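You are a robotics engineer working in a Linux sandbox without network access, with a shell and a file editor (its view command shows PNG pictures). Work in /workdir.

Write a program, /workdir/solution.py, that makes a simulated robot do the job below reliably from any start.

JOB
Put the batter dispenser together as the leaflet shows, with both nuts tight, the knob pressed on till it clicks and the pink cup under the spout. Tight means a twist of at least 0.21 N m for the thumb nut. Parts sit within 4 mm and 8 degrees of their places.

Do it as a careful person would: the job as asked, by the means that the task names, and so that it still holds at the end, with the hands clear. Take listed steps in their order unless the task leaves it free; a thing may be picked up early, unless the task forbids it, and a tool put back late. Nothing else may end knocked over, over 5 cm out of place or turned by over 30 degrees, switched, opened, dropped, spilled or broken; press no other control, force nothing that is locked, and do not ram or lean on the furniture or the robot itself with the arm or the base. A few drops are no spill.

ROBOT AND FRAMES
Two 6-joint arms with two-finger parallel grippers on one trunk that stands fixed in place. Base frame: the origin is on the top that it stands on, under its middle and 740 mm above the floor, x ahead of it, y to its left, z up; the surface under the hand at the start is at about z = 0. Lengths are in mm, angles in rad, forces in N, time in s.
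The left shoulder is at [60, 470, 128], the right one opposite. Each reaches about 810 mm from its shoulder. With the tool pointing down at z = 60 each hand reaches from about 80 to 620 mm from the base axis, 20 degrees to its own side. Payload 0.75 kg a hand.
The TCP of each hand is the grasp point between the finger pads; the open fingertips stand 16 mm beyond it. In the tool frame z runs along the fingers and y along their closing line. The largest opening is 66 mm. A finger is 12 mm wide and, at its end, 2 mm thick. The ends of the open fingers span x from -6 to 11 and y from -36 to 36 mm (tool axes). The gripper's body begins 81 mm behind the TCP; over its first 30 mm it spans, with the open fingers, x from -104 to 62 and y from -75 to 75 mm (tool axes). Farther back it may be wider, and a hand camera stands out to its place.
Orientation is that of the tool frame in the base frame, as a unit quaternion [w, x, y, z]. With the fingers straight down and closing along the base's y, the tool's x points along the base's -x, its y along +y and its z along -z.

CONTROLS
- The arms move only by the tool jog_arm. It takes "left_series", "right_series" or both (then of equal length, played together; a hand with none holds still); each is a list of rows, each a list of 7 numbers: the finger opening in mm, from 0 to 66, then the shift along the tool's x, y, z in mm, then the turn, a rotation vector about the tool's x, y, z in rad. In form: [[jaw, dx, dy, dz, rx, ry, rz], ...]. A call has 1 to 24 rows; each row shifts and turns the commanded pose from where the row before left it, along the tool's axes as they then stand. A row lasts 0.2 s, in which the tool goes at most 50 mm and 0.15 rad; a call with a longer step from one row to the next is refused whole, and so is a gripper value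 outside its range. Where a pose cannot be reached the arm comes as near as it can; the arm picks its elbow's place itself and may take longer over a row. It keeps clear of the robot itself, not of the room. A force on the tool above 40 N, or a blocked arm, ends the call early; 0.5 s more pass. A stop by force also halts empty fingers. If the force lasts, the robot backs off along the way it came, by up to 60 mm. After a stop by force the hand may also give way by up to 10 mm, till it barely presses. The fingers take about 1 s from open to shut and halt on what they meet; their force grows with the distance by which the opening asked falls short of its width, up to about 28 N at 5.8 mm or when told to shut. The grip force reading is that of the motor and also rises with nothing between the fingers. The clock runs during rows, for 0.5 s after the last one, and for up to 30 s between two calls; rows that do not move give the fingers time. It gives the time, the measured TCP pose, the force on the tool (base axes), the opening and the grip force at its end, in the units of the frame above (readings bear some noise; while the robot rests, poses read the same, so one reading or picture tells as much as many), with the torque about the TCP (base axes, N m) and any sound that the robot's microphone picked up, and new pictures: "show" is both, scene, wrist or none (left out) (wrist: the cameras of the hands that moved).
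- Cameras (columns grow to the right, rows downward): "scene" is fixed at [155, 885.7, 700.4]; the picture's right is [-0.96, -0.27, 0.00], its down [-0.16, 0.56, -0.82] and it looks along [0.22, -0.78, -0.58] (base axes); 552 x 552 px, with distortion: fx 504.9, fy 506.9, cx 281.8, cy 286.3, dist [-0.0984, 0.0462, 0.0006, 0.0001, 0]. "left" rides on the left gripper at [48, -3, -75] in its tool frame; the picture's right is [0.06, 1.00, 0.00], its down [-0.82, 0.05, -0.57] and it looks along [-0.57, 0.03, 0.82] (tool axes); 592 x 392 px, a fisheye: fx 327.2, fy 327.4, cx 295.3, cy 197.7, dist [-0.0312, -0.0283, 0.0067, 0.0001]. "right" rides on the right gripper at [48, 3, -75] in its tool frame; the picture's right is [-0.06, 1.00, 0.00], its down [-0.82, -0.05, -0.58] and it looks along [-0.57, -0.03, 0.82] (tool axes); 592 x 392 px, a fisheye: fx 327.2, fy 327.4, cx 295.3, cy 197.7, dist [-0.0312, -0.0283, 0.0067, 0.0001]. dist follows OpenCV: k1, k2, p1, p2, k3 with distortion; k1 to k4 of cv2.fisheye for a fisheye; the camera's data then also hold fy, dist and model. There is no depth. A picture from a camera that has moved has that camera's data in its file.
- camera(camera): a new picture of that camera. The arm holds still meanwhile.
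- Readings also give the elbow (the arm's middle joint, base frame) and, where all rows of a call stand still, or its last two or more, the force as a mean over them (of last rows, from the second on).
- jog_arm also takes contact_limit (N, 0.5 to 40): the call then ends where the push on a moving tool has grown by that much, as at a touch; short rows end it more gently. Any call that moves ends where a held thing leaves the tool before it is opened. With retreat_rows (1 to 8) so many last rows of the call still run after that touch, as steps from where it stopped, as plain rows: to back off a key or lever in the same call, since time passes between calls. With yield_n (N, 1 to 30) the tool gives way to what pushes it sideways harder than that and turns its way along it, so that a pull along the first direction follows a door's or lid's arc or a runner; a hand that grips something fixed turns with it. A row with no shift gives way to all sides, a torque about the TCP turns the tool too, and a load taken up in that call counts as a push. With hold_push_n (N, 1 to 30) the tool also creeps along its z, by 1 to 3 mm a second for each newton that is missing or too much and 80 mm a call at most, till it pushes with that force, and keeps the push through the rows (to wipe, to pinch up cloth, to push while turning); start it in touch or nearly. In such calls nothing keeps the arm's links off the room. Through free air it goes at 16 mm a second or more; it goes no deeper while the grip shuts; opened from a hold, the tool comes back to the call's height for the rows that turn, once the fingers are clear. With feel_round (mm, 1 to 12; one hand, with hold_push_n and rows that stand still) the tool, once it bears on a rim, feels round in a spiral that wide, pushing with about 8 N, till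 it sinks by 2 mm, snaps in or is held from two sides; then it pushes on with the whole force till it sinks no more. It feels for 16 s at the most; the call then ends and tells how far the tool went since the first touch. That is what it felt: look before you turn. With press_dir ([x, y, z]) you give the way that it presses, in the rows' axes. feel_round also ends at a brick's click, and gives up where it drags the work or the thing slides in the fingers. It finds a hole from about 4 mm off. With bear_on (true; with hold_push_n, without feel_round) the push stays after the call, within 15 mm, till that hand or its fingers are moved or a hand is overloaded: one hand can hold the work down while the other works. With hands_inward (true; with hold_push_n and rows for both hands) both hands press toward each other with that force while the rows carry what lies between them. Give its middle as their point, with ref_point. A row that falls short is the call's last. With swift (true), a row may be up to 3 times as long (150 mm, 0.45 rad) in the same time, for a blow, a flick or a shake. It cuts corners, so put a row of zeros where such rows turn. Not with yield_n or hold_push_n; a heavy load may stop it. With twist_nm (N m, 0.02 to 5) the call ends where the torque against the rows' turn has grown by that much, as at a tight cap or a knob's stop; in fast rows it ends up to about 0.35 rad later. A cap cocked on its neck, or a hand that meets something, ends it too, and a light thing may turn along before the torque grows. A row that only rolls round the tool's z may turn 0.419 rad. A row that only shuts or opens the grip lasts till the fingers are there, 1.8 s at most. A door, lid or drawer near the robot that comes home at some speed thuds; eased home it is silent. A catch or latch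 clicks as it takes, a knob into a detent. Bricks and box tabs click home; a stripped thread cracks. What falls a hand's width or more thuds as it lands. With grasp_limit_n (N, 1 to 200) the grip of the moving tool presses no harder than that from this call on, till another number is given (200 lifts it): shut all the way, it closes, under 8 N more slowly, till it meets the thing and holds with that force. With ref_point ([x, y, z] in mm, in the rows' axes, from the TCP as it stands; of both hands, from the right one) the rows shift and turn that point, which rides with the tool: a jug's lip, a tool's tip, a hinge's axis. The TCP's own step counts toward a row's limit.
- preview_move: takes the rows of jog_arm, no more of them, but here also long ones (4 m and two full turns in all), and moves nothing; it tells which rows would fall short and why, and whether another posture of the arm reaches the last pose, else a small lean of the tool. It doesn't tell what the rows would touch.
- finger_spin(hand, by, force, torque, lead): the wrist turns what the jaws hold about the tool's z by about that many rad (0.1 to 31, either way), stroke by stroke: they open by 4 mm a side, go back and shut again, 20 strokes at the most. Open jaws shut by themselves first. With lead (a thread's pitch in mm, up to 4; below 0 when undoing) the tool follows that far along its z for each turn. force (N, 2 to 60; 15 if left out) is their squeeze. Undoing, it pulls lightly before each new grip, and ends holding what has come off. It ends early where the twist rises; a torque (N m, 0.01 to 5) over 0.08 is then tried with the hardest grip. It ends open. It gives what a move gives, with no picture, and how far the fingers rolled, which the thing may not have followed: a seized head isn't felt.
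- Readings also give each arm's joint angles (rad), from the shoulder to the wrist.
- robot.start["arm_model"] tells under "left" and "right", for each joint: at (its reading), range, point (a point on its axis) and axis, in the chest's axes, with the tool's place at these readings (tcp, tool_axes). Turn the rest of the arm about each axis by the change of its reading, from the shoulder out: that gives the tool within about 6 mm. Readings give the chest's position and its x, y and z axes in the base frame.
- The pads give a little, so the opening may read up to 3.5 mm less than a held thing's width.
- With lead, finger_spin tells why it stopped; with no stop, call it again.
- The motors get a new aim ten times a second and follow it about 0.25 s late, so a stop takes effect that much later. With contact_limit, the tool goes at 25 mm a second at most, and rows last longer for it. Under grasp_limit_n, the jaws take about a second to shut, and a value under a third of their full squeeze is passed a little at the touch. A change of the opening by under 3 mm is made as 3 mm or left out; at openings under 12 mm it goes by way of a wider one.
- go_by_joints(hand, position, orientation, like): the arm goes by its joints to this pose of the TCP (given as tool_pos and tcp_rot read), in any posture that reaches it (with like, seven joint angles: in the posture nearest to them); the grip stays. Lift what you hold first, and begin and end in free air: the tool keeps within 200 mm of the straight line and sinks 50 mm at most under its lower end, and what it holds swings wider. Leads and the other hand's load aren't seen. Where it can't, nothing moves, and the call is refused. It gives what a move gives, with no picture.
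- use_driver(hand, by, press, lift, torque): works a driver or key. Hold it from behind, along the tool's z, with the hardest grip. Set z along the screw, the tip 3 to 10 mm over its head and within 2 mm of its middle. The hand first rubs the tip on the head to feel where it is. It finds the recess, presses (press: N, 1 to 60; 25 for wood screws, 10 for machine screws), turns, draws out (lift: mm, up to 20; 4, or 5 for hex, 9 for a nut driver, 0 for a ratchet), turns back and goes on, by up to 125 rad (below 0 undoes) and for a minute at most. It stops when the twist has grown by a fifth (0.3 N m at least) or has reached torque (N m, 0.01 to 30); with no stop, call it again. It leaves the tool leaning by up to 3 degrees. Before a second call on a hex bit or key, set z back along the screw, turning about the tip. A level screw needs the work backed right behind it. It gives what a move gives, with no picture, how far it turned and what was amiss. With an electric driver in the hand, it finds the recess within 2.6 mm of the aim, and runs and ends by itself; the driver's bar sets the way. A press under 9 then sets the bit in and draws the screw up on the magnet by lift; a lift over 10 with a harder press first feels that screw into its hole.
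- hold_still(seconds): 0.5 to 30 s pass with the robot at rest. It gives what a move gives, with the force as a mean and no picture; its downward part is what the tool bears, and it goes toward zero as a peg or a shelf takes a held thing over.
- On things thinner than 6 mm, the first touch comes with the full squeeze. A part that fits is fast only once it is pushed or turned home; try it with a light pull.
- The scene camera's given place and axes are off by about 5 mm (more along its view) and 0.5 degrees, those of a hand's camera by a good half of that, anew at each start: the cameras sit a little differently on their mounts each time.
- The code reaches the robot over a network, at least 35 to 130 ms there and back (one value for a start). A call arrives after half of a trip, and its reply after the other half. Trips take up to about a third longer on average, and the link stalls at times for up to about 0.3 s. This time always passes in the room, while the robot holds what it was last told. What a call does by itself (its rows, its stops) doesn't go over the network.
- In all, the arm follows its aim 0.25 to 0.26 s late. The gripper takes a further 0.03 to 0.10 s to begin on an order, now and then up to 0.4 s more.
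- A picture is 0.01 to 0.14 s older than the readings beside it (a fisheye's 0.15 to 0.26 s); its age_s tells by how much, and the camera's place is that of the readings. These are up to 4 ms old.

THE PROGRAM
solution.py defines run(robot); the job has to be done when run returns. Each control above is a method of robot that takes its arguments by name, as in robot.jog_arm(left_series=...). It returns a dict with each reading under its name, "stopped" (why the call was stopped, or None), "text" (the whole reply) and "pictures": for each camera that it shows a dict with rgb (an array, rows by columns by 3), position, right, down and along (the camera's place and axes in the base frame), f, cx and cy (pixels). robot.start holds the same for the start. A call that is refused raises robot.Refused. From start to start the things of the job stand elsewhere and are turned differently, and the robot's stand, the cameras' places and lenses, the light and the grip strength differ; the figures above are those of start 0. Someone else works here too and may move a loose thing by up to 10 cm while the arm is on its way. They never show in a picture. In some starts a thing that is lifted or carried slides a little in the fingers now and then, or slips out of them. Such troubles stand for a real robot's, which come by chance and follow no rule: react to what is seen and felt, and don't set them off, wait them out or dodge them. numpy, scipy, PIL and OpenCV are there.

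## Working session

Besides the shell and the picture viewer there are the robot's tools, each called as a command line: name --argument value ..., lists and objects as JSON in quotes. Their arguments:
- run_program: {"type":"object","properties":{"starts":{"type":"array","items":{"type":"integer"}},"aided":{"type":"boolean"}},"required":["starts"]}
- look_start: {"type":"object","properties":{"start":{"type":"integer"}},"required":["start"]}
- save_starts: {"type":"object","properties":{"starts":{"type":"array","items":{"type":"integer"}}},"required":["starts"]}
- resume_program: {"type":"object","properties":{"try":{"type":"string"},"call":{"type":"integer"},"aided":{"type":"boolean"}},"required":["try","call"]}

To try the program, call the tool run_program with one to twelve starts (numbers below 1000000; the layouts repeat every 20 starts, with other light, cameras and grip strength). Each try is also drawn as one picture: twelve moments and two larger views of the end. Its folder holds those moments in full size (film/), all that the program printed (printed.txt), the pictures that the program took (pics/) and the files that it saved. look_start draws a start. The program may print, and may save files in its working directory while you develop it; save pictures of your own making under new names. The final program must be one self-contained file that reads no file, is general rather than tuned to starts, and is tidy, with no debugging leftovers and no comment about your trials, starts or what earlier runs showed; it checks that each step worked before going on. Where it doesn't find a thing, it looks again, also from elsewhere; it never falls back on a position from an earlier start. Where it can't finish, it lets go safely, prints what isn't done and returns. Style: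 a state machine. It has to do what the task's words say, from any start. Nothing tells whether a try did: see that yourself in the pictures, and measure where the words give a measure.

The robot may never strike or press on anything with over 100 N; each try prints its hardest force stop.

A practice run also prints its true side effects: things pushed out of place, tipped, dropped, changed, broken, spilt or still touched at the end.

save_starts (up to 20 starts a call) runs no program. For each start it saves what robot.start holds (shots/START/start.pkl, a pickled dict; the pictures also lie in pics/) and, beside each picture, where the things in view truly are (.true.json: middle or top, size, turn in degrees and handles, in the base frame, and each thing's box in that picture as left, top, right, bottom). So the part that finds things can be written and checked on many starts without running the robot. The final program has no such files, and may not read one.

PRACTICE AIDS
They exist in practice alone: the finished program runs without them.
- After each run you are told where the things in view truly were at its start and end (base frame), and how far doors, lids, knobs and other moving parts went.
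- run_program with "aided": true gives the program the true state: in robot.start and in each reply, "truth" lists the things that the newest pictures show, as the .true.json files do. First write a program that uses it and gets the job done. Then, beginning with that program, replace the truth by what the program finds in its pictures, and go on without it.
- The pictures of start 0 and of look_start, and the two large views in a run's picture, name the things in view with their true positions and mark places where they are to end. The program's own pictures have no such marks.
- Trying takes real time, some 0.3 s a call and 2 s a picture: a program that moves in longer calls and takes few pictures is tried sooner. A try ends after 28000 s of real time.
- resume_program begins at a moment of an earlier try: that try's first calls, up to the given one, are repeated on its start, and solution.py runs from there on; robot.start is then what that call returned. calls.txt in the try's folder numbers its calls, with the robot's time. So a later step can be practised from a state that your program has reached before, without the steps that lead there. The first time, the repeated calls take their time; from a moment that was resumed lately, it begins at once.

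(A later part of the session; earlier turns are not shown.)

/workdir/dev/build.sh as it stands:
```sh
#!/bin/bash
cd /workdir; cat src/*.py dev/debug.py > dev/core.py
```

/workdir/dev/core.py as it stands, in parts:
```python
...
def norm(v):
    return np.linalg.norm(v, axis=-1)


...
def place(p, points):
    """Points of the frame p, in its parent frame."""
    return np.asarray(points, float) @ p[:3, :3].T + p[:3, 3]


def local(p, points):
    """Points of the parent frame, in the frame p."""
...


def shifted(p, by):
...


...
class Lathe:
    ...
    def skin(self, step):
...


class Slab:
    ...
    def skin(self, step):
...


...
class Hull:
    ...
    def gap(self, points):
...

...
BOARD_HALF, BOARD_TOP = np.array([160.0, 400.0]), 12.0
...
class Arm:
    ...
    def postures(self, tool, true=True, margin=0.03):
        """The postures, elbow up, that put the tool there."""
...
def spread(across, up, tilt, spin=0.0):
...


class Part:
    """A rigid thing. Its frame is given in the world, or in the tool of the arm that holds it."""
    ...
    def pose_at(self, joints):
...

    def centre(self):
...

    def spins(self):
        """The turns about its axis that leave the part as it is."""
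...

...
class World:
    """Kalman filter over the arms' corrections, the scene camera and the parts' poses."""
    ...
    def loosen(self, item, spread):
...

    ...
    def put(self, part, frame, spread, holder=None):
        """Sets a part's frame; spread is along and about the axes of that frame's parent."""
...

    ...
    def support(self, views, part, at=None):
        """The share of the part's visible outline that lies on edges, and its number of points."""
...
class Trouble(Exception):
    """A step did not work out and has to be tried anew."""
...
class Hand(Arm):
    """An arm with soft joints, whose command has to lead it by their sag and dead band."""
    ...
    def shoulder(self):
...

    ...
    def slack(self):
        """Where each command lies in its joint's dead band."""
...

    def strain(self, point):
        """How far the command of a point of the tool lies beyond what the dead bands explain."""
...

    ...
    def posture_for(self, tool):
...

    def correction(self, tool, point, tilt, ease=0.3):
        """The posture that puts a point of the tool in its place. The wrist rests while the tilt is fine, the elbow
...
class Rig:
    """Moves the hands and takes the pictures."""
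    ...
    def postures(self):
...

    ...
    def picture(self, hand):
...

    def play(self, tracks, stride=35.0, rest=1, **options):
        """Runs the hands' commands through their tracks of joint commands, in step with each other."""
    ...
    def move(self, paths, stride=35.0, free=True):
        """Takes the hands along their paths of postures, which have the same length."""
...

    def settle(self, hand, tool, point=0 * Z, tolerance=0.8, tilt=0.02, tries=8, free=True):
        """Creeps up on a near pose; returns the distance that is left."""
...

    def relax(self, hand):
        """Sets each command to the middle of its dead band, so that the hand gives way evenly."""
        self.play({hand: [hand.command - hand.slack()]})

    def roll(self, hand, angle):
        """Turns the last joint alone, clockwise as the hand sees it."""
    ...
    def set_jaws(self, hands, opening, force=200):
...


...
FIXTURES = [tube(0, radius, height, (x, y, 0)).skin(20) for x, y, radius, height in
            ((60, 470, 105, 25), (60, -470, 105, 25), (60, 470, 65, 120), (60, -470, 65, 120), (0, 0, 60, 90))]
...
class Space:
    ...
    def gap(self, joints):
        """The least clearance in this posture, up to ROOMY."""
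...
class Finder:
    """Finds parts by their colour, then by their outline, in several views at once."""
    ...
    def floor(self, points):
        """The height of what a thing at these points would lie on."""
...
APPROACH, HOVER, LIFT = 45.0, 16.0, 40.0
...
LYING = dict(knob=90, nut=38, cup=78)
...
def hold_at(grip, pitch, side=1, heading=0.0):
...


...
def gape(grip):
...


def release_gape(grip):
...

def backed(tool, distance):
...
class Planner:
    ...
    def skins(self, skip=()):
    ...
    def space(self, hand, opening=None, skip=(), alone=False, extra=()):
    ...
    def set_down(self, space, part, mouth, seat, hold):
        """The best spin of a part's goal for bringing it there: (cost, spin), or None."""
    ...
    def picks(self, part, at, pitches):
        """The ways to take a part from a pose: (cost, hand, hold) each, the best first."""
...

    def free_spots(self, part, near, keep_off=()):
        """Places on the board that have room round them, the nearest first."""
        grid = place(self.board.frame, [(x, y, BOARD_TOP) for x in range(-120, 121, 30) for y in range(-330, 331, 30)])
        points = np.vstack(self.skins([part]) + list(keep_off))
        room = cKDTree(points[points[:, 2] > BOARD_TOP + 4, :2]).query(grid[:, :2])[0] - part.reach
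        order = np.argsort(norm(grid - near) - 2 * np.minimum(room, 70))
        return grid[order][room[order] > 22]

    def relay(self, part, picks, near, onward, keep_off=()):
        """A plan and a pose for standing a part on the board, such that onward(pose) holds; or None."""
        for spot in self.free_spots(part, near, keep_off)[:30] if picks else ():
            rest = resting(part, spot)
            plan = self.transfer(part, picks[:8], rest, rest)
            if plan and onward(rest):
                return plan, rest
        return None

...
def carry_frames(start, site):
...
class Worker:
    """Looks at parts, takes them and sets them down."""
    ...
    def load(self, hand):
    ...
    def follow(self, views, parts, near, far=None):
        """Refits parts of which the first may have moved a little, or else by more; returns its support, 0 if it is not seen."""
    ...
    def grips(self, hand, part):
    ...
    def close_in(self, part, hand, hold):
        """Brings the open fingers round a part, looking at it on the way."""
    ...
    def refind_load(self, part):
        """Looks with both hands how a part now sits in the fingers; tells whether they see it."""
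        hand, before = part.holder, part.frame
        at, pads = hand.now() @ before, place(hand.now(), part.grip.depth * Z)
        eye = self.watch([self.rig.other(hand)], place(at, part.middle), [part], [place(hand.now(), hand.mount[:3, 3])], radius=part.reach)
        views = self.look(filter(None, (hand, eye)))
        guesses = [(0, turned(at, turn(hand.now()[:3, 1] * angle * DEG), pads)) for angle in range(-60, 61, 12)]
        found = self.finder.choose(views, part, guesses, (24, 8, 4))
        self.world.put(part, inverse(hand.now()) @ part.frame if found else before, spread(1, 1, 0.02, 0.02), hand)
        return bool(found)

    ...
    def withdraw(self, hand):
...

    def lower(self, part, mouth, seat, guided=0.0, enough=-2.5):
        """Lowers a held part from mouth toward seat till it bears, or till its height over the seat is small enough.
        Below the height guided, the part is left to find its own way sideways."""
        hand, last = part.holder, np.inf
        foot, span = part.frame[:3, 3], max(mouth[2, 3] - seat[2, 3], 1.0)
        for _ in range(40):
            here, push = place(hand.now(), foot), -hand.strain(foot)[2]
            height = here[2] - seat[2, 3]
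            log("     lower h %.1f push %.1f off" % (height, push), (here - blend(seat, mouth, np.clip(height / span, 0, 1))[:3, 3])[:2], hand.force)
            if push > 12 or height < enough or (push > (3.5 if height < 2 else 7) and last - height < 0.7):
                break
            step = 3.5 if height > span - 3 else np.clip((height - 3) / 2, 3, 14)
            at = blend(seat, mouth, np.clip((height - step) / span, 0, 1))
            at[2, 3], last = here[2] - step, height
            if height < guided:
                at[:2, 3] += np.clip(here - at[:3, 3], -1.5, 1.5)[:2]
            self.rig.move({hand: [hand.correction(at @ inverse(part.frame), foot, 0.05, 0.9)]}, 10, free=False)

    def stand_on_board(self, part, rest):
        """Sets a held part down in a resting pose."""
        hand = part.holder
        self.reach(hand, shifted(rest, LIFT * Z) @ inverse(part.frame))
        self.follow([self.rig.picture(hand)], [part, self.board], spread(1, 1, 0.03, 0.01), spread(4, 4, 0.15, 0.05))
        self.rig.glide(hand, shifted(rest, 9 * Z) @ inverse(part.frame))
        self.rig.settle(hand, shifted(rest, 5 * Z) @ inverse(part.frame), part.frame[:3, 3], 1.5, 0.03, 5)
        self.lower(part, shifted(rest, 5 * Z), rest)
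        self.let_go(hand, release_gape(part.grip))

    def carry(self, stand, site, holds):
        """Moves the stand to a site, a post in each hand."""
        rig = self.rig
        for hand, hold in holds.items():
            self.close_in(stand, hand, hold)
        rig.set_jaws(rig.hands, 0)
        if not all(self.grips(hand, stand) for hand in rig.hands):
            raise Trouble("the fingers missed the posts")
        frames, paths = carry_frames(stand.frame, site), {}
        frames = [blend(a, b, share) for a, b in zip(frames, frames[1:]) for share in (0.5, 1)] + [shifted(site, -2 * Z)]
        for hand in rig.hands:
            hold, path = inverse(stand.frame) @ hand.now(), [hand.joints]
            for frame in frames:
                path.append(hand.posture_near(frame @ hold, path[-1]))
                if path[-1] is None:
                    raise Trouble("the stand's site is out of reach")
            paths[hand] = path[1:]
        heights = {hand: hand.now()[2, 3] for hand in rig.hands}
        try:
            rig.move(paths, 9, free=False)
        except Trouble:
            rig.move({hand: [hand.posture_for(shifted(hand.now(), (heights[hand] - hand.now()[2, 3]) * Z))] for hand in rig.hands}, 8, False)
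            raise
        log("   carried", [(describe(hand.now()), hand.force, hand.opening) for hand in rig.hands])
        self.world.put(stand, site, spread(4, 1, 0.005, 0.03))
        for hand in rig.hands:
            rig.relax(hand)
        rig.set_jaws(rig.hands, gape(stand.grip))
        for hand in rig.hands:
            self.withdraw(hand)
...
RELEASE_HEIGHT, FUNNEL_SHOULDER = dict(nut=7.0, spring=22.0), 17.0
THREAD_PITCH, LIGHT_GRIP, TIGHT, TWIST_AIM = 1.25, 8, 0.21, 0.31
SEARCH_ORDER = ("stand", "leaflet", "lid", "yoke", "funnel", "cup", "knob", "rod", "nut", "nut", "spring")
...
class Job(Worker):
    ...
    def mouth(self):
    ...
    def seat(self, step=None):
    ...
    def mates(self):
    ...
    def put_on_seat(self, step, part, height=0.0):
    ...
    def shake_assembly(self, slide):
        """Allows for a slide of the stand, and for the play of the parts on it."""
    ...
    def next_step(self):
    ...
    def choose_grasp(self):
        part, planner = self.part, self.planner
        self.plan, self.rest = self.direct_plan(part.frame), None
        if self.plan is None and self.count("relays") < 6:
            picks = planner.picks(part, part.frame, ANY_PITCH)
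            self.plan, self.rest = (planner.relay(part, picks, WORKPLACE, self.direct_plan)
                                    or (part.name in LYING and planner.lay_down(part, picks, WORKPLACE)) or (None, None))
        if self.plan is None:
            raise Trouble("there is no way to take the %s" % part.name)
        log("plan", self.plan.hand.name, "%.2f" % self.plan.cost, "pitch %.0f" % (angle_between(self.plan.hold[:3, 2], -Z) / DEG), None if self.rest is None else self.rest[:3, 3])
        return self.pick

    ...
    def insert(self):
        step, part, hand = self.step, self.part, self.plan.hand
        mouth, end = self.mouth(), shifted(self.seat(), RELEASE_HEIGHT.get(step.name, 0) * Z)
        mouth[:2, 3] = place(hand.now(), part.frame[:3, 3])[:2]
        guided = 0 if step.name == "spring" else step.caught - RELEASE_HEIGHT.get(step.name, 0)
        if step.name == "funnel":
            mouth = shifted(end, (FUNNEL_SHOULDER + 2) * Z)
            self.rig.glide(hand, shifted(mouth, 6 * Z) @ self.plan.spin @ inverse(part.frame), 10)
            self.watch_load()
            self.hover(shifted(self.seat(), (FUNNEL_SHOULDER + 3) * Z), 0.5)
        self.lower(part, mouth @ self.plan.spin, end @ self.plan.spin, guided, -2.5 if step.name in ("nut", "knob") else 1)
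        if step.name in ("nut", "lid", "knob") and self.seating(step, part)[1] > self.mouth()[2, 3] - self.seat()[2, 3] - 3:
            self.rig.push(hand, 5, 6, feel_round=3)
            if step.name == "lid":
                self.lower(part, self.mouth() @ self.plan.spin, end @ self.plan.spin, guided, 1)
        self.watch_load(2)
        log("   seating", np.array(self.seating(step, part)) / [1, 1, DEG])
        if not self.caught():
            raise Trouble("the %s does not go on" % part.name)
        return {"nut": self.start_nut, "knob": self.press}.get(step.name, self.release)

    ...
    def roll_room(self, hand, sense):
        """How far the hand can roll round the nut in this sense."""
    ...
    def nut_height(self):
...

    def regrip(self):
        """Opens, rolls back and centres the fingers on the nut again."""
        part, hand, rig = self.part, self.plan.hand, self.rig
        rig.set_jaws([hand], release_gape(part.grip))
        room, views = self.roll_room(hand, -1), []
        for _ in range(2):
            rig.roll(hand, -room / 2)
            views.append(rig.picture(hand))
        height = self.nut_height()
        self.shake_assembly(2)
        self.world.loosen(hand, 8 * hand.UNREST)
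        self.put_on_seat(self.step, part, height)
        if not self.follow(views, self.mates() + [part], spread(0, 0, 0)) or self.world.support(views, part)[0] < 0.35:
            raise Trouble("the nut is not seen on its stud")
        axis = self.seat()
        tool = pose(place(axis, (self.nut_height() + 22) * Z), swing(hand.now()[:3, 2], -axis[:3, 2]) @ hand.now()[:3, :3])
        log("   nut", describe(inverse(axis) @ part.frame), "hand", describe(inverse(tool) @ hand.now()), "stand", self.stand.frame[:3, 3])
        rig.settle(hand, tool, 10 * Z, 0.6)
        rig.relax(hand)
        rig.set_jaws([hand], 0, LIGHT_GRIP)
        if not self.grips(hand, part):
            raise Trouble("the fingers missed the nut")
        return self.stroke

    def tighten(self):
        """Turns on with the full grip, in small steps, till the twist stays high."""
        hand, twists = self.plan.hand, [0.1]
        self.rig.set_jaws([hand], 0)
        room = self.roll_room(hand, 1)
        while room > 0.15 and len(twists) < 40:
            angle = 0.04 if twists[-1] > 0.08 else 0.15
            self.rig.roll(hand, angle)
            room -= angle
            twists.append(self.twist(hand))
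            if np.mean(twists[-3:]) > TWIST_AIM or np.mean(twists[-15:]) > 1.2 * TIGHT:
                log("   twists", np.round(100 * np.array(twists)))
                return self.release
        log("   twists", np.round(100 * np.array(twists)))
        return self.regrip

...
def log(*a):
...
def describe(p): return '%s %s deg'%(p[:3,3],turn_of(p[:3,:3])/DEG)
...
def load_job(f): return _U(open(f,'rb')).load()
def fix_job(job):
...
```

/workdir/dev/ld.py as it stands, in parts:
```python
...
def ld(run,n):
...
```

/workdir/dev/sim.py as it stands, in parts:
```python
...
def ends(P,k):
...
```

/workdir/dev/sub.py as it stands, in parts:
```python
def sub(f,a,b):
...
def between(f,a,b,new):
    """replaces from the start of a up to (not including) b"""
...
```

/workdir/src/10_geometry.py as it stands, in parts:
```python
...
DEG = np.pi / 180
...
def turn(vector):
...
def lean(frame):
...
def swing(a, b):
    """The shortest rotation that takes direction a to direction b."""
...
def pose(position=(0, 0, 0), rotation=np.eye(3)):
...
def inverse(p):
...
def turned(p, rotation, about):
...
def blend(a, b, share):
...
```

```bash
cd /workdir; cat > /tmp/a.py <<'E'
exec(open('/workdir/dev/ld.py').read())
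for run,n in (('031_start44','0351_choose'),('031_start53','0346_choose')):
    j=ld(run,n);p=j.part;P=j.planner
    print(run,p.name,describe(p.frame),'stand',describe(j.stand.frame), 'mouth',j.mouth()[:3,3])
    print([ (q.name,q.centre()) for q in j.stock if q.frame is not None])
    pk=P.picks(p,p.frame,p.grip.pitches);print('direct picks',[(round(c,2),h.name) for c,h,_ in pk])
    release = shifted(j.seat(), RELEASE_HEIGHT.get(j.step.name, 0) * Z)
    for h in j.rig.hands:
        sp=P.space(h, release_gape(p.grip), [p], True, [place(release, p.skin)])
        hold=hold_at(p.grip,0)
        print(h.name,'far',norm((j.mouth()[:3,3]-h.shoulder())[:2]),'set_down',P.set_down(sp,p,j.mouth(),release,hold))
        for spin in p.spins()[::3]:
            first,last=j.mouth()@spin@hold,release@spin@hold
            for t in (shifted(first,HOVER*Z),backed(last,25),last):
                q=min(h.postures(t,margin=0.08),key=discomfort,default=None)
                print('   ',None if q is None else (np.round(q,2).tolist(),round(sp.gap(q),1)),end='')
            print()
E
python3 /tmp/a.py
```

```text
031_start44 nut [213.4 211.9  11.2] [ 0.3 -0.9 41.9] deg stand [340.  -24.4  11.9] [-0.   0.  96.1] deg mouth [ 350.  -118.8  192.9]
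[('stand', array([340. , -24.3, 107.4])), ('leaflet', array([691.5, 322.1,  92.7])), ('lid', array([ 199.4, -176.3,   24.6])), ('yoke', array([339.7, -24.4, 176.1])), ('funnel', array([ 466.9, -301.9,   80.2])), ('cup', array([340. , -24.4,  53.2])), ('knob', array([321.7, 123.2,  22.8])), ('rod', array([ 466.9, -163.7,  106.1])), ('nut', array([213.2, 211.7,  19.7])), ('nut', array([329.9,  70. , 188.4])), ('spring', array([ 363.6, -217.1,   24.5]))]
direct picks [(np.float64(0.04), 'left')]
left far 657.0912652408098 set_down None
    None    None    None
    None    None    None
    None    None    None
    None    None    None
    None    None    None
    None    None    None
    None    None    None
    None    None    None
right far 456.9555243909126 set_down (np.float64(0.20506466099597587), array([[ 0.7,  0.7,  0. ,  0. ],
       [-0.7,  0.7,  0. ,  0. ],
       [ 0. ,  0. ,  1. ,  0. ],
       [ 0. ,  0. ,  0. ,  1. ]]))
    ([0.86, 0.35, 1.1, 0.07, 1.71, -0.87], np.float64(8.5))    ([0.86, 0.35, 1.08, 0.07, 1.72, -0.87], np.float64(11.5))    ([0.86, 0.34, 1.18, 0.07, 1.63, -0.87], np.float64(8.2))
    ([0.86, 0.35, 1.1, 0.07, 1.71, -1.65], np.float64(8.5))    ([0.86, 0.35, 1.08, 0.07, 1.72, -1.65], np.float64(11.5))    ([0.86, 0.34, 1.18, 0.07, 1.63, -1.65], np.float64(8.1))
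    ([0.86, 0.35, 1.1, 0.07, 1.71, -2.44], np.float64(8.5))    ([0.86, 0.35, 1.08, 0.07, 1.72, -2.44], np.float64(11.5))    ([0.86, 0.34, 1.18, 0.07, 1.63, -2.44], np.float64(8.1))
    None    None    None
    ([0.86, 0.35, 1.1, 0.07, 1.71, 2.28], np.float64(8.5))    ([0.86, 0.35, 1.08, 0.07, 1.72, 2.28], np.float64(11.5))    ([0.86, 0.34, 1.18, 0.07, 1.63, 2.28], np.float64(8.2))
    ([0.86, 0.35, 1.1, 0.07, 1.71, 1.49], np.float64(8.5))    ([0.86, 0.35, 1.08, 0.07, 1.72, 1.49], np.float64(11.5))    ([0.86, 0.34, 1.18, 0.07, 1.63, 1.49], np.float64(8.1))
    ([0.86, 0.35, 1.1, 0.07, 1.71, 0.7], np.float64(8.5))    ([0.86, 0.35, 1.08, 0.07, 1.72, 0.7], np.float64(11.5))    ([0.86, 0.34, 1.18, 0.07, 1.63, 0.7], np.float64(8.1))
    ([0.86, 0.35, 1.1, 0.07, 1.71, -0.08], np.float64(8.5))    ([0.86, 0.35, 1.08, 0.07, 1.72, -0.08], np.float64(11.5))    ([0.86, 0.34, 1.18, 0.07, 1.63, -0.08], np.float64(8.1))
031_start53 nut [342.3 118.5  11.5] [ 0. -0. -0.] deg stand [334.6 -51.9  12.1] [ -0.  -0. -43.] deg mouth [ 404.  -116.7  193.1]
[('stand', array([334.6, -51.9, 107.6])), ('leaflet', array([697.3, 284.2,  96.4])), ('lid', array([ 179.7, -212.5,   25.8])), ('yoke', array([334.6, -51.9, 176.1])), ('funnel', array([ 366.8, -388.4,   81. ])), ('cup', array([334.6, -51.9,  53.3])), ('knob', array([470.6,  88.6,  23.5])), ('rod', array([ 435.9, -238.1,  107.3])), ('nut', array([342.2, 118.5,  20. ])), ('nut', array([185. , 208.3,  11.7])), ('spring', array([ 480.7, -266.7,   27.1]))]
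direct picks [(np.float64(0.02), 'left')]
left far 681.066462416269 set_down None
    None    None    None
    None    None    None
    None    None    None
    None    None    None
    None    None    None
    None    None    None
    None    None    None
    None    None    None
right far 494.7469338683767 set_down (np.float64(0.18022414744744866), array([[ 0., -1.,  0.,  0.],
       [ 1.,  0.,  0.,  0.],
       [ 0.,  0.,  1.,  0.],
       [ 0.,  0.,  0.,  1.]]))
    ([0.79, 0.53, 0.8, -0.01, 1.83, 1.6], np.float64(8.5))    ([0.79, 0.53, 0.78, -0.01, 1.85, 1.6], np.float64(11.5))    ([0.79, 0.51, 0.91, -0.01, 1.74, 1.6], np.float64(8.2))
    ([0.79, 0.53, 0.8, -0.01, 1.83, 0.81], np.float64(8.5))    ([0.79, 0.53, 0.78, -0.01, 1.85, 0.81], np.float64(11.5))    ([0.79, 0.51, 0.91, -0.01, 1.74, 0.81], np.float64(8.1))
    ([0.79, 0.53, 0.8, -0.01, 1.83, 0.03], np.float64(8.5))    ([0.79, 0.53, 0.78, -0.01, 1.85, 0.03], np.float64(11.5))    ([0.79, 0.51, 0.91, -0.01, 1.74, 0.03], np.float64(8.1))
    ([0.79, 0.53, 0.8, -0.01, 1.83, -0.76], np.float64(8.5))    ([0.79, 0.53, 0.78, -0.01, 1.85, -0.76], np.float64(11.5))    ([0.79, 0.51, 0.91, -0.01, 1.74, -0.76], np.float64(8.1))
    ([0.79, 0.53, 0.8, -0.01, 1.83, -1.55], np.float64(8.5))    ([0.79, 0.53, 0.78, -0.01, 1.85, -1.55], np.float64(11.5))    ([0.79, 0.51, 0.91, -0.01, 1.74, -1.55], np.float64(8.2))
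    ([0.79, 0.53, 0.8, -0.01, 1.83, -2.33], np.float64(-7.3))    ([0.79, 0.53, 0.78, -0.01, 1.85, -2.33], np.float64(-10.8))    ([0.79, 0.51, 0.91, -0.01, 1.74, -2.33], np.float64(8.1))
    None    None    None
    ([0.79, 0.53, 0.8, -0.01, 1.83, 2.38], np.float64(-5.6))    ([0.79, 0.53, 0.78, -0.01, 1.85, 2.38], np.float64(-9.0))    ([0.79, 0.51, 0.91, -0.01, 1.74, 2.38], np.float64(8.1))
```

```bash
cd /workdir; cat dev/sub.py; cat src/78_finder.py; cat src/60_world.py
```

```text
def sub(f,a,b):
    f='/workdir/src/'+[x for x in __import__('os').listdir('/workdir/src') if x.startswith(f)][0]
    s=open(f).read();assert s.count(a)==1,(f,a[:60],s.count(a));open(f,'w').write(s.replace(a,b))
def between(f,a,b,new):
    """replaces from the start of a up to (not including) b"""
    f='/workdir/src/'+[x for x in __import__('os').listdir('/workdir/src') if x.startswith(f)][0]
    s=open(f).read();assert s.count(a)==1,(f,a,s.count(a));i=s.index(a);j=len(s) if b is None else s.index(b,i+1);open(f,'w').write(s[:i]+new+s[j:])
# ----------------------------------------------------------------------------- finding

def table_grid(step):
    xs, ys = np.arange(60, 760, step), np.arange(-560, 560, step)
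    return np.stack(np.meshgrid(xs, ys, [0.0], indexing="ij"), -1)[:, :, 0]


def colour_share(masks, colour, points):
    """In what share of the views, each within its mask, a point has the colour; near views count for more."""
    hits, total = np.zeros(points.shape[:-1]), np.zeros(points.shape[:-1])
    for view, mask in masks.items():
        pixels = view.project(points)
        weight = sample(mask, pixels) * (250 / norm(points - view.eye).clip(250)) ** 2
        hits += weight * sample(view.tints[colour], pixels)
        total += weight
    return hits / (total + 0.15)


def attitudes(part):
    """The rotations in which a part is looked for."""
    if part.name == "leaflet":
        return [turn(Z * yaw * DEG) @ turn(Y * LEAFLET_LEAN) for yaw in range(-30, 31, 5)]
    if part.name in ("stand", "yoke"):
        return [turn(Z * yaw * DEG) for yaw in range(0, 180, 5)]
    tilts = dict(funnel=(0, 66, 75, 180), rod=(0, 84, 96), spring=(0, 90), lid=(0, 17, 150, 180)).get(part.name, (0, 22, 48, 75, 100, 135, 180))
    return [turn(Z * heading) @ turn(Y * tilt * DEG) for tilt in tilts
            for heading in np.linspace(0, 2 * np.pi, 1 + int((14 + part.reach / 4) * np.sin(tilt * DEG)), endpoint=False)]


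class Finder:
    """Finds parts by their colour, then by their outline, in several views at once."""

    def __init__(self, world, board):
        self.world, self.board, self.dice = world, board, np.random.default_rng(0)

    def find_board(self, views):
        """Finds the board as wood on green, and calibrates the arms on it."""
        grid, masks, options = table_grid(8), {view: view.free for view in views}, []
        wood = (colour_share(masks, "wood", grid) - colour_share(masks, "green", grid)).astype(np.float32)
        offsets = np.stack(np.meshgrid(*[np.arange(-480, 481, 8)] * 2, [0], indexing="ij"), -1)[:, :, 0]
        for yaw in np.arange(-45, 46, 2) * DEG:
            beyond = (abs(offsets @ turn(Z * yaw))[..., :2] - BOARD_HALF).max(-1)
            merit = cv2.filter2D(wood, -1, -np.sign(beyond) * (abs(beyond) < 48), borderType=cv2.BORDER_CONSTANT)
            options.append((merit.max(), pose(grid.reshape(-1, 3)[merit.argmax()], turn(Z * yaw))))
        self.world.put(self.board, max(options, key=lambda option: option[0])[1], spread(15, 0.2, 0.0005, 0.04))
        self.world.fit(views, [self.board], (24, 16, 10, 6, 4, 3, 2, 1.5, 1))
        return self.world.support(views, self.board)[0] > 0.5

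    def floor(self, points):
        """The height of what a thing at these points would lie on."""
        height = BOARD_TOP * (abs(local(self.board.frame, points)[..., :2]) < BOARD_HALF).all(-1)
        for part in self.world.parts:
            if part.name == "stand":
                on_plate = (abs(local(part.frame, points)[..., :2]) < PLATE_HALF).all(-1)
                height = np.where(on_plate, part.frame[2, 3] + PLATE_TOP, height)
        return height

    def unexplained(self, view, colour):
        """The mask of a view without the known things that might have this colour."""
        mask, clouds = view.free.copy(), list(FIXTURES)
        for part in self.world.parts:
            if colour in ("steel", "glint", "black", "pale") or COLOURS.get(part.name) in (colour, "pink") or part.name == "leaflet":
                flat = part is self.board or (part.name == "stand" and colour != "steel")
                clouds += [place(part.pose_at(view.joints), solid.skin(8)) for solid in part.solids[flat:]]
        for cloud in clouds:
            cloud = cloud[local(view.pose, cloud)[:, 2] > 0]
            if len(cloud) > 2:
                cv2.fillConvexPoly(mask, cv2.convexHull(view.project(cloud).round().astype(np.int32)), 0)
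        return cv2.erode(mask, np.ones((7, 7), np.uint8))

    def spots(self, views, part, count):
        """Places on the table that have the part's colour and that nothing known explains."""
        step = np.clip(part.reach / 8, 3, 8)
        grid = table_grid(step)
        heights = dict(leaflet=(50,), stand=(22,), funnel=(45, 100), rod=(8, 39), spring=(7, 14)).get(part.name, (part.middle[2],))
        masks, merit = {view: self.unexplained(view, COLOURS[part.name]) for view in views}, 0
        x, y, _ = local(self.board.frame, grid).transpose(2, 0, 1)
        for height in heights:
            share = colour_share(masks, COLOURS[part.name], grid + Z * (self.floor(grid)[..., None] + height)) * (x < 330) * (abs(y) < 430)
            blur = min(part.reach, 100 if part.name != "rod" else 12) / 3 / step
            merit = np.maximum(merit, cv2.GaussianBlur(share, (0, 0), blur) - 0.5 * cv2.GaussianBlur(share, (0, 0), 3 * blur))
        peaks = (merit == cv2.dilate(merit, np.ones((7, 7), np.uint8))) & (merit > max(0.04, 0.3 * merit.max()))
        return sorted(zip(merit[peaks], grid[peaks]), key=lambda peak: -peak[0])[:count]

    def merits(self, views, part, frame, motions, blur):
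        """How well the part's outline matches, to about blur mm, after each of some small motions (4 x 4) of the frame."""
        edges, total = 0, 1e-6
        for view in views:
            points, tangents = part.outline(frame, view.eye, max(part.reach / 12, 3) / 300)
            if len(points) > 8:
                zoom = max(np.round(800 / norm(view.eye - points.mean(0))) / 2, 1)
                pixels = view.project(points @ motions[:, :3, :3].transpose(0, 2, 1) + motions[:, None, :3, 3])
                edges += view.agreement(pixels, view.normals(points, tangents)[1], blur * zoom, part.name == "spring").sum(1) * zoom ** 0.5
                total += 0.7 * sample(view.free, pixels).sum(1) + 0.3 * len(points)
        return edges / total + np.zeros(len(motions))

    def polish(self, views, part, frame, doubt):
        """Climbs to the nearest pose that matches well: (merit, frame)."""
        for blur, share in ((3, 1.0), (2, 0.6), (1.5, 0.4), (1, 0.25), (1, 0.15)):
            steps, middle = self.dice.normal(0, share * doubt, (120, 6)), place(frame, part.middle)
            steps[0] = 0
            motions = np.tile(np.eye(4), (len(steps), 1, 1))
            motions[:, :3, :3] = Rotation.from_rotvec(steps[:, 3:]).as_matrix()
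            motions[:, :3, 3] = steps[:, :3] + middle - motions[:, :3, :3] @ middle
            merits = self.merits(views, part, frame, motions, blur)
            frame = motions[merits.argmax()] @ frame
        return merits.max(), frame

    def poses_at(self, views, part, spot):
        """The likeliest poses of a part that lies near a spot: (merit, frame) each."""
        centre = spot + Z * (self.floor(spot) + min(part.middle[2], 50))
        views = [view for view in views if sample(view.free, view.project(centre[None]))[0] > 0] or views
        views = sorted(views, key=lambda view: norm(view.eye - centre))[:5]
        reach = dict(leaflet=160, funnel=40, rod=90, stand=75, yoke=40).get(part.name, 8)
        steps = np.linspace(-reach, reach, int(np.sqrt(reach) * 1.1) * 2 + 1)
        motions = np.array([pose((x, y, 0)) for x in steps for y in steps])
        found = []
        for rotation in attitudes(part):
            frame = pose(spot - rotation @ part.middle, rotation)
            skin = place(frame, part.skin)
            frame[2, 3] += (self.floor(skin) - skin[:, 2]).max()
            for rise in dict(yoke=(0, 12), stand=(0, -6)).get(part.name, (0,)):
                merits = self.merits(views, part, shifted(frame, rise * Z), motions, 3 if reach > 8 else 1.5)
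                found.append((merits.max() + 0.03 * (abs(rotation[2, 2]) > 0.99), shifted(motions[merits.argmax()] @ frame, rise * Z)))
        doubt = spread(steps[1] - steps[0], 3, 0, 0) + np.r_[0, 0, 0, np.full(3, min(5 / part.reach, 0.2))]
        found = sorted(found, key=lambda option: -option[0])
        return [self.polish(views, part, frame, doubt) for _, frame in found[:4]] + [option for option in found[:8] if abs(option[1][2, 2]) > 0.99][:1]

    def choose(self, views, part, guesses, searches=()):
        """Enters the part at the best of some (bonus, frame) guesses; returns its support, 0 if none fits."""
        fits, tilt = [], min(4 / part.reach, 0.15)
        for bonus, frame in guesses:
            saved = self.world.snapshot()
            self.world.put(part, frame, spread(3, 3, tilt, tilt))
            self.world.fit(views, [part], (2.5, 2, 1.5, 1, 1), searches)
            support, count = self.world.support(views, part)
            log("     ", part.name, "bonus %.2f support %.2f" % (bonus, support), count, place(part.frame, part.middle), "tilt %.0f" % (lean(part.frame) / DEG))
            if support > SEEN and count > 20:
                fits.append((support + bonus, support, self.world.snapshot()))
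            self.world.restore(saved, views)
            self.world.lose(part)
        if not fits:
            return 0.0
        _, support, snapshot = max(fits, key=lambda fit: fit[0])
        self.world.restore(snapshot, views)
        return support

    def find(self, views, part):
        """Enters the part where the views of the whole table show it; tells whether they do."""
        self.world.lose(part)
        found = []
        for tint, spot in self.spots(views, part, 3):
            if tint ** 2 * 0.3 > max([score for score, _ in found], default=0):
                found += [(merit * tint ** 2 / 2, frame) for merit, frame in self.poses_at(views, part, spot)]
        return self.choose(views, part, [guess for guess in sorted(found, key=lambda guess: -guess[0])[:5] if guess[0] > 0.015]) > 0

    def refind(self, views, part):
        """Enters the part anew from close views of the place where it was; tells whether they show it."""
        before, saved = part.frame, self.world.snapshot()
        if self.choose(views, part, [(0, before)], (10, 4)) < CLEARLY_SEEN:
            self.world.restore(saved, views)
            guesses = self.poses_at(views, part, part.centre() * [1, 1, 0])
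            self.choose(views, part, [(0, frame) for _, frame in guesses] + [(0, before)], (4,))
        return part.frame is not None
# ------------------------------------------------------------------------ the world

SEEN, CLEARLY_SEEN = 0.47, 0.72


def spread(across, up, tilt, spin=0.0):
    return np.array([across, across, up, tilt, tilt, spin]) + 1e-4


class Part:
    """A rigid thing. Its frame is given in the world, or in the tool of the arm that holds it."""

    def __init__(self, name):
        self.name, self.solids, self.grip = name, SOLIDS[name](), GRIPS.get(name)
        self.skin = np.vstack([solid.skin(5 if self.grip else 12) for solid in self.solids])
        self.middle = (self.skin.min(0) + self.skin.max(0)) / 2
        self.reach = norm(self.skin - self.middle).max()
        self.frame, self.holder = None, None

    def absorb(self, step):
        self.frame = nudged(self.frame @ pose(self.middle), step) @ pose(-self.middle)

    def pose_at(self, joints):
        return self.frame if self.holder is None else self.holder.tool(joints[self.holder]) @ self.frame

    def centre(self):
        return place(self.frame, self.middle)

    def spins(self):
        """The turns about its axis that leave the part as it is."""
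        count = 2 if self.name in ("stand", "yoke") else 24
        return [pose(0 * Z, turn(Z * 2 * np.pi * i / count)) for i in range(count)]

    def hides(self, at, points, eye):
        points, eye = local(at, points), local(at, eye)
        way = unit(points - eye)
        near = norm(np.cross(way, self.middle - eye)) < self.reach
        hidden = np.zeros(len(points), bool)
        if near.any():
            hidden[near] = np.any([solid.hides(points[near], eye) for solid in self.solids], 0)
        return hidden

    def outline(self, at, eye, spacing):
        """Points, spacing rad apart, and tangents of the outline that the part does not hide itself."""
        step = spacing * max(norm(local(at, eye) - self.middle), 60)
        points, tangents = joined([solid.outline(local(at, eye), step) for solid in self.solids])
        points, tangents = place(at, points), tangents @ at[:3, :3].T
        shown = ~self.hides(at, points, eye)
        return points[shown], tangents[shown]


class World:
    """Kalman filter over the arms' corrections, the scene camera and the parts' poses."""

    def __init__(self):
        self.slots, self.covariance, self.parts = {}, np.zeros((0, 0)), []

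    def enter(self, item, spread):
        """Gives an item of the state a fresh uncertainty, a vector of spreads or a covariance."""
        size = len(self.covariance)
        if item not in self.slots:
            self.slots[item] = np.arange(size, size + len(spread))
            self.covariance = np.pad(self.covariance, (0, len(spread)))
        self.covariance[self.slots[item]] = self.covariance[:, self.slots[item]] = 0
        self.loosen(item, spread)

    def loosen(self, item, spread):
        spread = np.asarray(spread, float)
        self.covariance[np.ix_(self.slots[item], self.slots[item])] += np.diag(spread ** 2) if spread.ndim == 1 else spread

    def loosen_together(self, parts, spread):
        """Allows for a common motion of some parts, about the first one's origin and along the world's axes."""
        motion = twists(pose(parts[0].frame[:3, 3])) * spread
        steps = np.vstack([twists(inverse(part.frame @ pose(part.middle))) @ motion for part in parts])
        slots = np.concatenate([self.slots[part] for part in parts])
        self.covariance[np.ix_(slots, slots)] += steps @ steps.T

    def put(self, part, frame, spread, holder=None):
        """Sets a part's frame; spread is along and about the axes of that frame's parent."""
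        part.frame, part.holder = frame, holder
        axes = np.kron(np.eye(2), frame[:3, :3].T)
        self.enter(part, axes @ np.diag(np.square(spread)) @ axes.T)
        if part not in self.parts:
            self.parts.append(part)

    def attach(self, part, base, offset, spread):
        """Sets a part at an offset from its base, sharing that one's uncertainty."""
        self.put(part, base.frame @ offset, spread)
        link = twists(inverse(part.frame @ pose(part.middle)) @ base.frame @ pose(base.middle))
        own, shared = self.slots[part], link @ self.covariance[self.slots[base]]
        self.covariance[own] += shared
        self.covariance[:, own] += shared.T
        self.loosen(part, shared[:, self.slots[base]] @ link.T)

    def lose(self, part):
        part.frame = part.holder = None
        if part in self.parts:
            self.parts.remove(part)

    def snapshot(self):
        return self.covariance.copy(), list(self.parts), {item: dict(vars(item)) for item in self.slots}

    def restore(self, snapshot, views=()):
        covariance, self.parts, fields = snapshot[0], list(snapshot[1]), snapshot[2]
        self.covariance[:len(covariance), :len(covariance)] = covariance
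        for item, values in fields.items():
            vars(item).update(values)
        for view in views:
            view.locate()

    def visible(self, view, part, at=None, spacing=3.0):
        """Points, pixels and normals of the part's outline, as far as nothing hides it."""
        points, tangents = part.outline(part.pose_at(view.joints) if at is None else at, view.eye, spacing / view.focal[0])
        pixels, normals = view.normals(points, tangents)
        shown = sample(view.free, pixels) > 0.99
        shown[shown] = self.in_sight(view.owner, view.eye, points[shown], part, view.joints, view.openings)
        return points[shown], pixels[shown], normals[shown]

    def in_sight(self, owner, eye, points, but, joints, openings):
        shown = np.ones(len(points), bool)
        for other in self.parts:
            if other is not but and shown.any():
                shown[shown] = ~other.hides(other.pose_at(joints), points[shown] + 3 * Z * (other.name == "board"), eye)
        for arm in joints:
            if arm is not owner and shown.any():
                shown[shown] = ~arm_hides(arm.links(joints[arm]), openings[arm], points[shown], eye)
        return shown

    def motions(self, view, part):
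        """Motion of the part against the camera, for each number of the state."""
        out = np.zeros((6, len(self.covariance)))
        out[:, self.slots[part]] = twists(part.pose_at(view.joints) @ pose(part.middle))
        if part.holder is not None:
            out[:, self.slots[part.holder]] = part.holder.sensitivity(view.joints[part.holder], False)
        if view.fisheye:
            out[:, self.slots[view.owner]] -= view.owner.sensitivity(view.joints[view.owner], True)
        else:
            out[:, self.slots[view.owner]] -= twists(view.owner.pose)
        return out

    def support(self, views, part, at=None):
        """The share of the part's visible outline that lies on edges, and its number of points."""
        found = []
        for view in views:
            _, pixels, normals = self.visible(view, part, at)
            if len(pixels):
                miss, strength = view.edges(pixels, normals, 1.0)
                found.extend((abs(miss) < 0.9) & (strength > 3))
        return np.mean(found) if found else 0.0, len(found)

    def fit(self, views, parts, reaches=(2.5, 1.5, 1, 1), searches=()):
        """Updates the state from the parts' outlines: first searched for so many pixels, then led to the edges within reach."""
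        items = [item for item in self.slots if not isinstance(item, Part) or item.frame is not None]
        size = len(self.covariance)
        prior = np.linalg.inv(self.covariance)
        shake_prior = np.diag(np.repeat([0.15, 0.0005], 3) ** -2.0)
        total, shakes = np.zeros(size), [np.zeros(6) for _ in views]
        for view in views:
            view.shake.pose = np.eye(4)
            view.locate()
        for reach, search in [(search / 2, search) for search in searches] + [(reach, 0) for reach in reaches]:
            terms = [self.edge_terms(view, parts, reach, search) for view in views]
            step, shake_steps = np.zeros(size), [np.zeros(6) for _ in views]
            for _ in range(3):
                information, pull, backs = prior.copy(), -prior @ total, []
                for rows, shake, shake_step in zip(terms, shakes, shake_steps):
                    both, push = np.zeros((size + 6, size + 6)), np.zeros(size + 6)
                    for slopes, motion, miss, weight in rows:
                        rest = miss - slopes @ (motion @ np.r_[step, shake_step])
                        weight = weight / (1 + (rest / (0.6 * reach)) ** 2) ** (1 if search else 2)
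                        both += motion.T @ (slopes.T @ (slopes * weight[:, None])) @ motion
                        push += motion.T @ (slopes.T @ (weight * miss))
                    ease = np.linalg.inv(both[size:, size:] + shake_prior)
                    link, own = both[:size, size:], push[size:] - shake_prior @ shake
                    information += both[:size, :size] - link @ ease @ link.T
                    pull += push[:size] - link @ ease @ own
                    backs.append((ease, link, own))
                step = np.linalg.solve(information, pull)
                shake_steps = [ease @ (own - link.T @ step) for ease, link, own in backs]
            total += step
            for item in items:
                item.absorb(step[self.slots[item]])
            for view, shake, shake_step in zip(views, shakes, shake_steps):
                shake += shake_step
                view.shake.absorb(shake_step)
                view.locate()
        covariance = np.linalg.inv(information)
        self.covariance = (covariance + covariance.T) / 2

    def edge_terms(self, view, parts, reach, search):
        rows = []
        for part in parts:
            points, pixels, normals = self.visible(view, part)
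            if len(points) < 8:
                continue
            if search:
                miss, weight = view.match(pixels, normals, search, part.name == "spring")
            else:
                miss, strength = view.edges(pixels, normals, reach)
                weight = strength / (strength + 8) / reach ** 2 / (1 + len(points) / 120)
            motion = np.c_[self.motions(view, part), -twists(view.pose)]
            rows.append((view.slopes(points, normals), motion, miss, weight))
        return rows
```

```bash
cd /workdir; cat > /tmp/e.py <<'E'
exec(open('/workdir/dev/sub.py').read())
between('86','    def carry(self, stand, site, holds):',None,'''    def bear(self, holds, frame, tolerance):
        """Brings what both hands hold to a pose, in as many moves as it takes to make up for its weight."""
        for _ in range(5):
            self.rig.move({hand: [hand.posture_for(frame @ hold)] for hand, hold in holds.items()}, 9)
            log("   bear", [(hand.now()[:3, 3] - (frame @ hold)[:3, 3], hand.force) for hand, hold in holds.items()])
            if all(abs(hand.now()[2, 3] - (frame @ hold)[2, 3]) < tolerance for hand, hold in holds.items()):
                return
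        raise Trouble("the stand does not come along")

    def carry(self, stand, site, holds):
        """Moves the stand to a site, a post in each hand."""
        rig, frames = self.rig, carry_frames(stand.frame, site)
        for hand, hold in holds.items():
            self.close_in(stand, hand, hold)
        rig.set_jaws(rig.hands, 0)
        if not all(self.grips(hand, stand) for hand in rig.hands):
            raise Trouble("the fingers missed the posts")
        holds = {hand: inverse(stand.frame) @ hand.now() for hand in rig.hands}
        unloaded = {hand: hand.drift.copy() for hand in rig.hands}
        try:
            self.bear(holds, blend(*frames[:2], 0.5), 10)
            for stage in (frames[1:2], frames[2:4], frames[4:-1]):
                rig.move({hand: [hand.posture_for(frame @ hold) for frame in stage] for hand, hold in holds.items()}, 12)
                self.bear(holds, stage[-1], 5)
            self.bear(holds, shifted(site, 12 * Z), 8)
            self.bear(holds, shifted(site, -2 * Z), 5)
            self.world.put(stand, site, spread(4, 1, 0.005, 0.03))
        finally:
            for hand in rig.hands:
                hand.drift = unloaded[hand]
            rig.relax(*rig.hands)
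        log("   carried", [(describe(hand.now()), hand.force, hand.opening) for hand in rig.hands])
        rig.set_jaws(rig.hands, gape(stand.grip))
        for hand in rig.hands:
            self.withdraw(hand)


''')
sub('70','''    def relax(self, hand):
        """Sets each command to the middle of its dead band, so that the hand gives way evenly."""
        self.play({hand: [hand.command - hand.slack()]})''','''    def relax(self, *hands):
        """Sets each command to the middle of its dead band, so that the hands give way evenly."""
        self.play({hand: [hand.command - hand.slack()] for hand in hands}, 12)''')
between('86','    def lower(self, part','    def stand_on_board','''    def lower(self, part, mouth, seat, guided=0.0, enough=-2.5, hardest=12.0):
        """Lowers a held part from mouth toward seat till it bears, or till its height over the seat is small enough.
        Below the height guided, the part is left to find its own way sideways."""
        hand, last = part.holder, -np.inf
        foot, span = part.frame[:3, 3], max(mouth[2, 3] - seat[2, 3], 1.0)
        for _ in range(40):
            here, push = place(hand.now(), foot), -hand.strain(foot)[2]
            height = here[2] - seat[2, 3]
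            log("     lower h %.1f push %.1f off" % (height, push), (here - blend(seat, mouth, np.clip(height / span, 0, 1))[:3, 3])[:2], hand.force)
            if push > hardest or height < enough or (push > (3.5 if height < 2 else 7) and last - height < 0.7):
                break
            step = min(3.5 if height > span - 3 else np.clip((height - 3) / 2, 3, 14), 1.2 * hardest - max(push, 0))
            at = blend(seat, mouth, np.clip((height - step) / span, 0, 1))
            at[2, 3], last = here[2] - step, height
            if height < guided:
                at[:2, 3] += np.clip(here - at[:3, 3], -1.5, 1.5)[:2]
            self.rig.move({hand: [hand.correction(at @ inverse(part.frame), foot, 0.05, 0.9)]}, 10, free=False)

''')
sub('86','''        guesses = [(0, turned(at, turn(hand.now()[:3, 1] * angle * DEG), pads)) for angle in range(-60, 61, 12)]
''','''        turns = [hand.now()[:3, 1] * angle for angle in range(-60, 61, 12)] + [hand.now()[:3, 0] * angle for angle in (-22, -11, 11, 22)]
        guesses = [(0, turned(at, turn(vector * DEG), pads)) for vector in turns]
''')
sub('90','''        self.lower(part, mouth @ self.plan.spin, end @ self.plan.spin, guided, -2.5 if step.name in ("nut", "knob") else 1)
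''','''        self.lower(part, mouth @ self.plan.spin, end @ self.plan.spin, guided, *LOWERING.get(step.name, (1,)))
''')
sub('90','''THREAD_PITCH, LIGHT''','''# At what height, or else at what push, the lowering of a part ends. The yoke would turn in the pads under a firm push.
LOWERING = dict(nut=(-2.5, 12), knob=(-2.5, 12), yoke=(9, 4))
THREAD_PITCH, LIGHT''')
between('90','    def regrip(self):','    def tighten','''    def nut_hold(self):
        """The tool's pose round the nut on its stud, at the roll that it has now."""
        axis, now = self.seat(), self.plan.hand.now()
        return pose(place(axis, (self.nut_height() + 22) * Z), swing(now[:3, 2], -axis[:3, 2]) @ now[:3, :3])

    def regrip(self):
        """Opens, rolls back and centres the fingers on the nut again."""
        part, hand, rig = self.part, self.plan.hand, self.rig
        rig.set_jaws([hand], release_gape(part.grip))
        if hand.now()[2, 3] < self.nut_hold()[2, 3] - 3:
            rig.settle(hand, shifted(self.nut_hold(), 2 * Z), 10 * Z, 2, 0.06, 4)
        room, views = self.roll_room(hand, -1), []
        for _ in range(2):
            rig.roll(hand, -room / 2)
            views.append(rig.picture(hand))
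        height = self.nut_height()
        self.shake_assembly(2)
        self.world.loosen(hand, 8 * hand.UNREST)
        self.put_on_seat(self.step, part, height)
        if not self.follow(views, self.mates() + [part], spread(0, 0, 0)) or self.world.support(views, part)[0] < 0.35:
            raise Trouble("the nut is not seen on its stud")
        log("   nut", describe(inverse(self.seat()) @ part.frame), "hand", describe(inverse(self.nut_hold()) @ hand.now()), "stand", self.stand.frame[:3, 3])
        rig.settle(hand, self.nut_hold(), 10 * Z, 0.6)
        rig.relax(hand)
        rig.set_jaws([hand], 0, LIGHT_GRIP)
        if not self.grips(hand, part):
            raise Trouble("the fingers missed the nut")
        return self.stroke

''')
between('80','    def free_spots','    def relay','''    def free_spots(self, part, near, keep_off=()):
        """Places on the board, or on the table before it, that have room round them, the nearest first."""
        grid = np.array([(x, y, BOARD_TOP * (x > -BOARD_HALF[0])) for x in range(-275, 126, 25) for y in range(-325, 326, 25)])
        grid = place(self.board.frame, grid[abs(abs(grid[:, 0]) - BOARD_HALF[0]) > part.reach + 10 + 20 * (grid[:, 2] == 0)])
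        points = np.vstack(self.skins([part, self.board]) + FIXTURES + list(keep_off)
                           + [place(self.board.frame, solid.skin(8)) for solid in self.board.solids[1:]])
        room = cKDTree(points[:, :2]).query(grid[:, :2])[0] - part.reach
        order = np.argsort(norm(grid - near) - 2 * np.minimum(room, 70))
        return grid[order][room[order] > 22]

''')
sub('90','''(part.name in LYING and planner.lay_down''','''(part.name in LYING and lean(part.frame) > 110 * DEG and planner.lay_down''')
E
python3 /tmp/e.py; dev/build.sh; grep -n "def lean" -A4 src/10_geometry.py; grep -n "def blend" -A5 src/10_geometry.py; ls -d runs/0{25,26,27,28,29,30,31}* | tr '\n' ' '
```

```text
49:def lean(frame):
50-    return angle_between(frame[:3, 2], Z)
51-
52-
53-def swing(a, b):
102:def blend(a, b, share):
103-    return nudged(a, share * np.r_[local(a, b[:3, 3]), turn_of(a[:3, :3].T @ b[:3, :3])])
104-
105-
106-def facing(yaw, pitch=0.0):
107-    """Tool axes: fingers down, then raised by pitch toward the heading yaw."""
runs/025_start43 runs/025_start45 runs/025_start55 runs/026_start43 runs/027_start50 runs/027_start51 runs/028_start50 runs/028_start51 runs/029_start50 runs/029_start51 runs/030_start50 runs/031_start40 runs/031_start41 runs/031_start42 runs/031_start44 runs/031_start47 runs/031_start48 runs/031_start49 runs/031_start53 
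```

```bash
cd /workdir; cat > dev/dry.py <<'E'
"""dry run of the planning: teleporting robot, perfect sight. dry.py [layouts] [seed]"""
import sys,time
exec(open('/workdir/dev/ld.py').read())
LINES=[]
def lg(*a): LINES.append(' '.join(str(x) for x in a))
core.log=lg;core.debug_views=lambda *a:None;core.truth_line=lambda *a:None;core.print=lambda *a:lg(*a)
class V:
    def __init__(s,h): s.eye=place(h.now(),h.mount[:3,3])
J=[None]
def move(s,paths,stride=35.,free=True):
    for h,p in paths.items():
        h.joints=h.command=np.array(p[-1])
        if h.jaw>0: h.opening=h.jaw
def set_jaws(s,hands,opening,force=200):
    j=J[0]
    for h in hands:
        h.jaw=opening;h.opening=opening or (16 if len(hands)>1 else j.part.grip.width)
def roll(s,h,a): h.joints=h.command=h.joints-np.eye(6)[5]*h.side*a;h.twist=0.5 if J[0].nut_height()<0.7 else 0.03
def push(s,*a,**k): s.clicks+=1
Rig.move,Rig.set_jaws,Rig.roll,Rig.push=move,set_jaws,roll,push
Rig.picture=lambda s,h:V(h);Rig.relax=lambda s,*h:None;Hand.strain=lambda s,p:np.zeros(3)
Hand.correction=lambda s,t,p,tilt,ease=0.3:s.posture_for(t)
Worker.follow=lambda *a,**k:1.0;World.support=lambda *a,**k:(1.0,100);World.fit=lambda *a,**k:None
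def refind(s,v,p): return True
Finder.refind=refind
_let=Worker.let_go
def let_go(s,h,o):
    p=s.load(h);_let(s,h,o)
    if p: p.frame=shifted(p.frame,Z*(s.finder.floor(place(p.frame,p.skin))-place(p.frame,p.skin)[:,2]).max()) if s.rest is not None else p.frame
Worker.let_go=let_go
def first_states():
    out={}
    for d in sorted(glob.glob('/workdir/runs/0[2-9]*_start*')):
        fs=[f for f in sorted(glob.glob(d+'/states/*next_step.pkl')) if int(f.split('/')[-1][:4])<40]
        if fs and int(d.split('/')[-1][:3])>=25: out[int(d.split('start')[-1])%20]=fs[0]
    return out
def jiggle(j,rng):
    """someone moves one or two small parts"""
    for p in rng.choice([p for p in j.stock if p.name in ('cup','nut','knob','spring','lid')],2,replace=False):
        for _ in range(30):
            f=shifted(p.frame,turn(Z*rng.uniform(0,7))@X*rng.uniform(40,100));c=place(f,p.skin)
            pts=np.vstack(j.planner.skins([p,j.board])+FIXTURES+[place(j.board.frame,s.skin(8)) for s in j.board.solids[1:]])
            fl=j.finder.floor(c)
            if cKDTree(pts[:,:2]).query(c[::5,:2])[0].min()>12 and np.ptp(fl)==0 and abs(local(j.board.frame,c)[:,1]).max()<420:
                p.frame=shifted(f,Z*(fl-c[:,2]).max());lg('moved',p.name,p.centre());break
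def dry(L,f,seed=0):
    j,name,_=load_job(f);fix_job(j);J[0]=j;LINES.clear();t=time.time()
    for p in j.stock+[j.board]:
        q=Part(p.name);p.grip,p.solids,p.skin=q.grip,q.solids,q.skin
    if seed: jiggle(j,np.random.default_rng(seed*100+L))
    state=j.next_step;n=0;bad=None
    while state and n<400:
        n+=1;lg('STATE',state.__name__,j.step and j.step.label)
        try: state=state()
        except Trouble as e: bad='%s in %s at %s: %s'%(e,state.__name__,j.step.label,describe(j.part.pose_at(j.rig.postures())) if j.part else '');break
    relays=[LINES[i].split('put_by ')[1].split()[1] for i in range(len(LINES)) if 'STATE put_by' in LINES[i]]
    print(L,seed,'%.0fs'%(time.time()-t),'BAD '+bad if bad else 'ok','relays',relays,'carry' if any('carried' in l for l in LINES) else '',flush=True)
    open('/tmp/dry_%d_%d.txt'%(L,seed),'w').write('\n'.join(LINES))
    if bad: pickle.dump(j,open('/tmp/dry_%d_%d.pkl'%(L,seed),'wb'))
    return j
if __name__=='__main__':
    F=first_states()
    Ls=[int(x) for x in sys.argv[1].split(',')] if len(sys.argv)>1 and sys.argv[1]!='all' else sorted(F)
    seeds=[int(x) for x in sys.argv[2].split(',')] if len(sys.argv)>2 else [0]
    from multiprocessing import Pool
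    def one(a): dry(a[0],F[a[0]],a[1])
    with Pool(2) as p: p.map(one,[(L,s) for s in seeds for L in Ls],1)
E
export OMP_NUM_THREADS=1; timeout 560 python3 dev/dry.py all 2>&1 | tail -30
```

```text
Traceback (most recent call last):
  File "/workdir/dev/dry.py", line 66, in one
    def one(a): dry(a[0],F[a[0]],a[1])
                ~~~^^^^^^^^^^^^^^^^^^^
  File "/workdir/dev/dry.py", line 55, in dry
    except Trouble as e: bad='%s in %s at %s: %s'%(e,state.__name__,j.step.label,describe(j.part.pose_at(j.rig.postures())) if j.part else '');break
                                                                                 ~~~~~~~~^^^^^^^^^^^^^^^^^^^^^^^^^^^^^^^^^^
  File "/workdir/dev/core.py", line 2360, in describe
    def describe(p): return '%s %s deg'%(p[:3,3],turn_of(p[:3,:3])/DEG)
                                         ~^^^^^^
TypeError: 'NoneType' object is not subscriptable
"""

The above exception was the direct cause of the following exception:

Traceback (most recent call last):
  File "/workdir/dev/dry.py", line 67, in <module>
    with Pool(2) as p: p.map(one,[(L,s) for s in seeds for L in Ls],1)
                       ~~~~~^^^^^^^^^^^^^^^^^^^^^^^^^^^^^^^^^^^^^^^^^^
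TypeError: 'NoneType' object is not subscriptable
```

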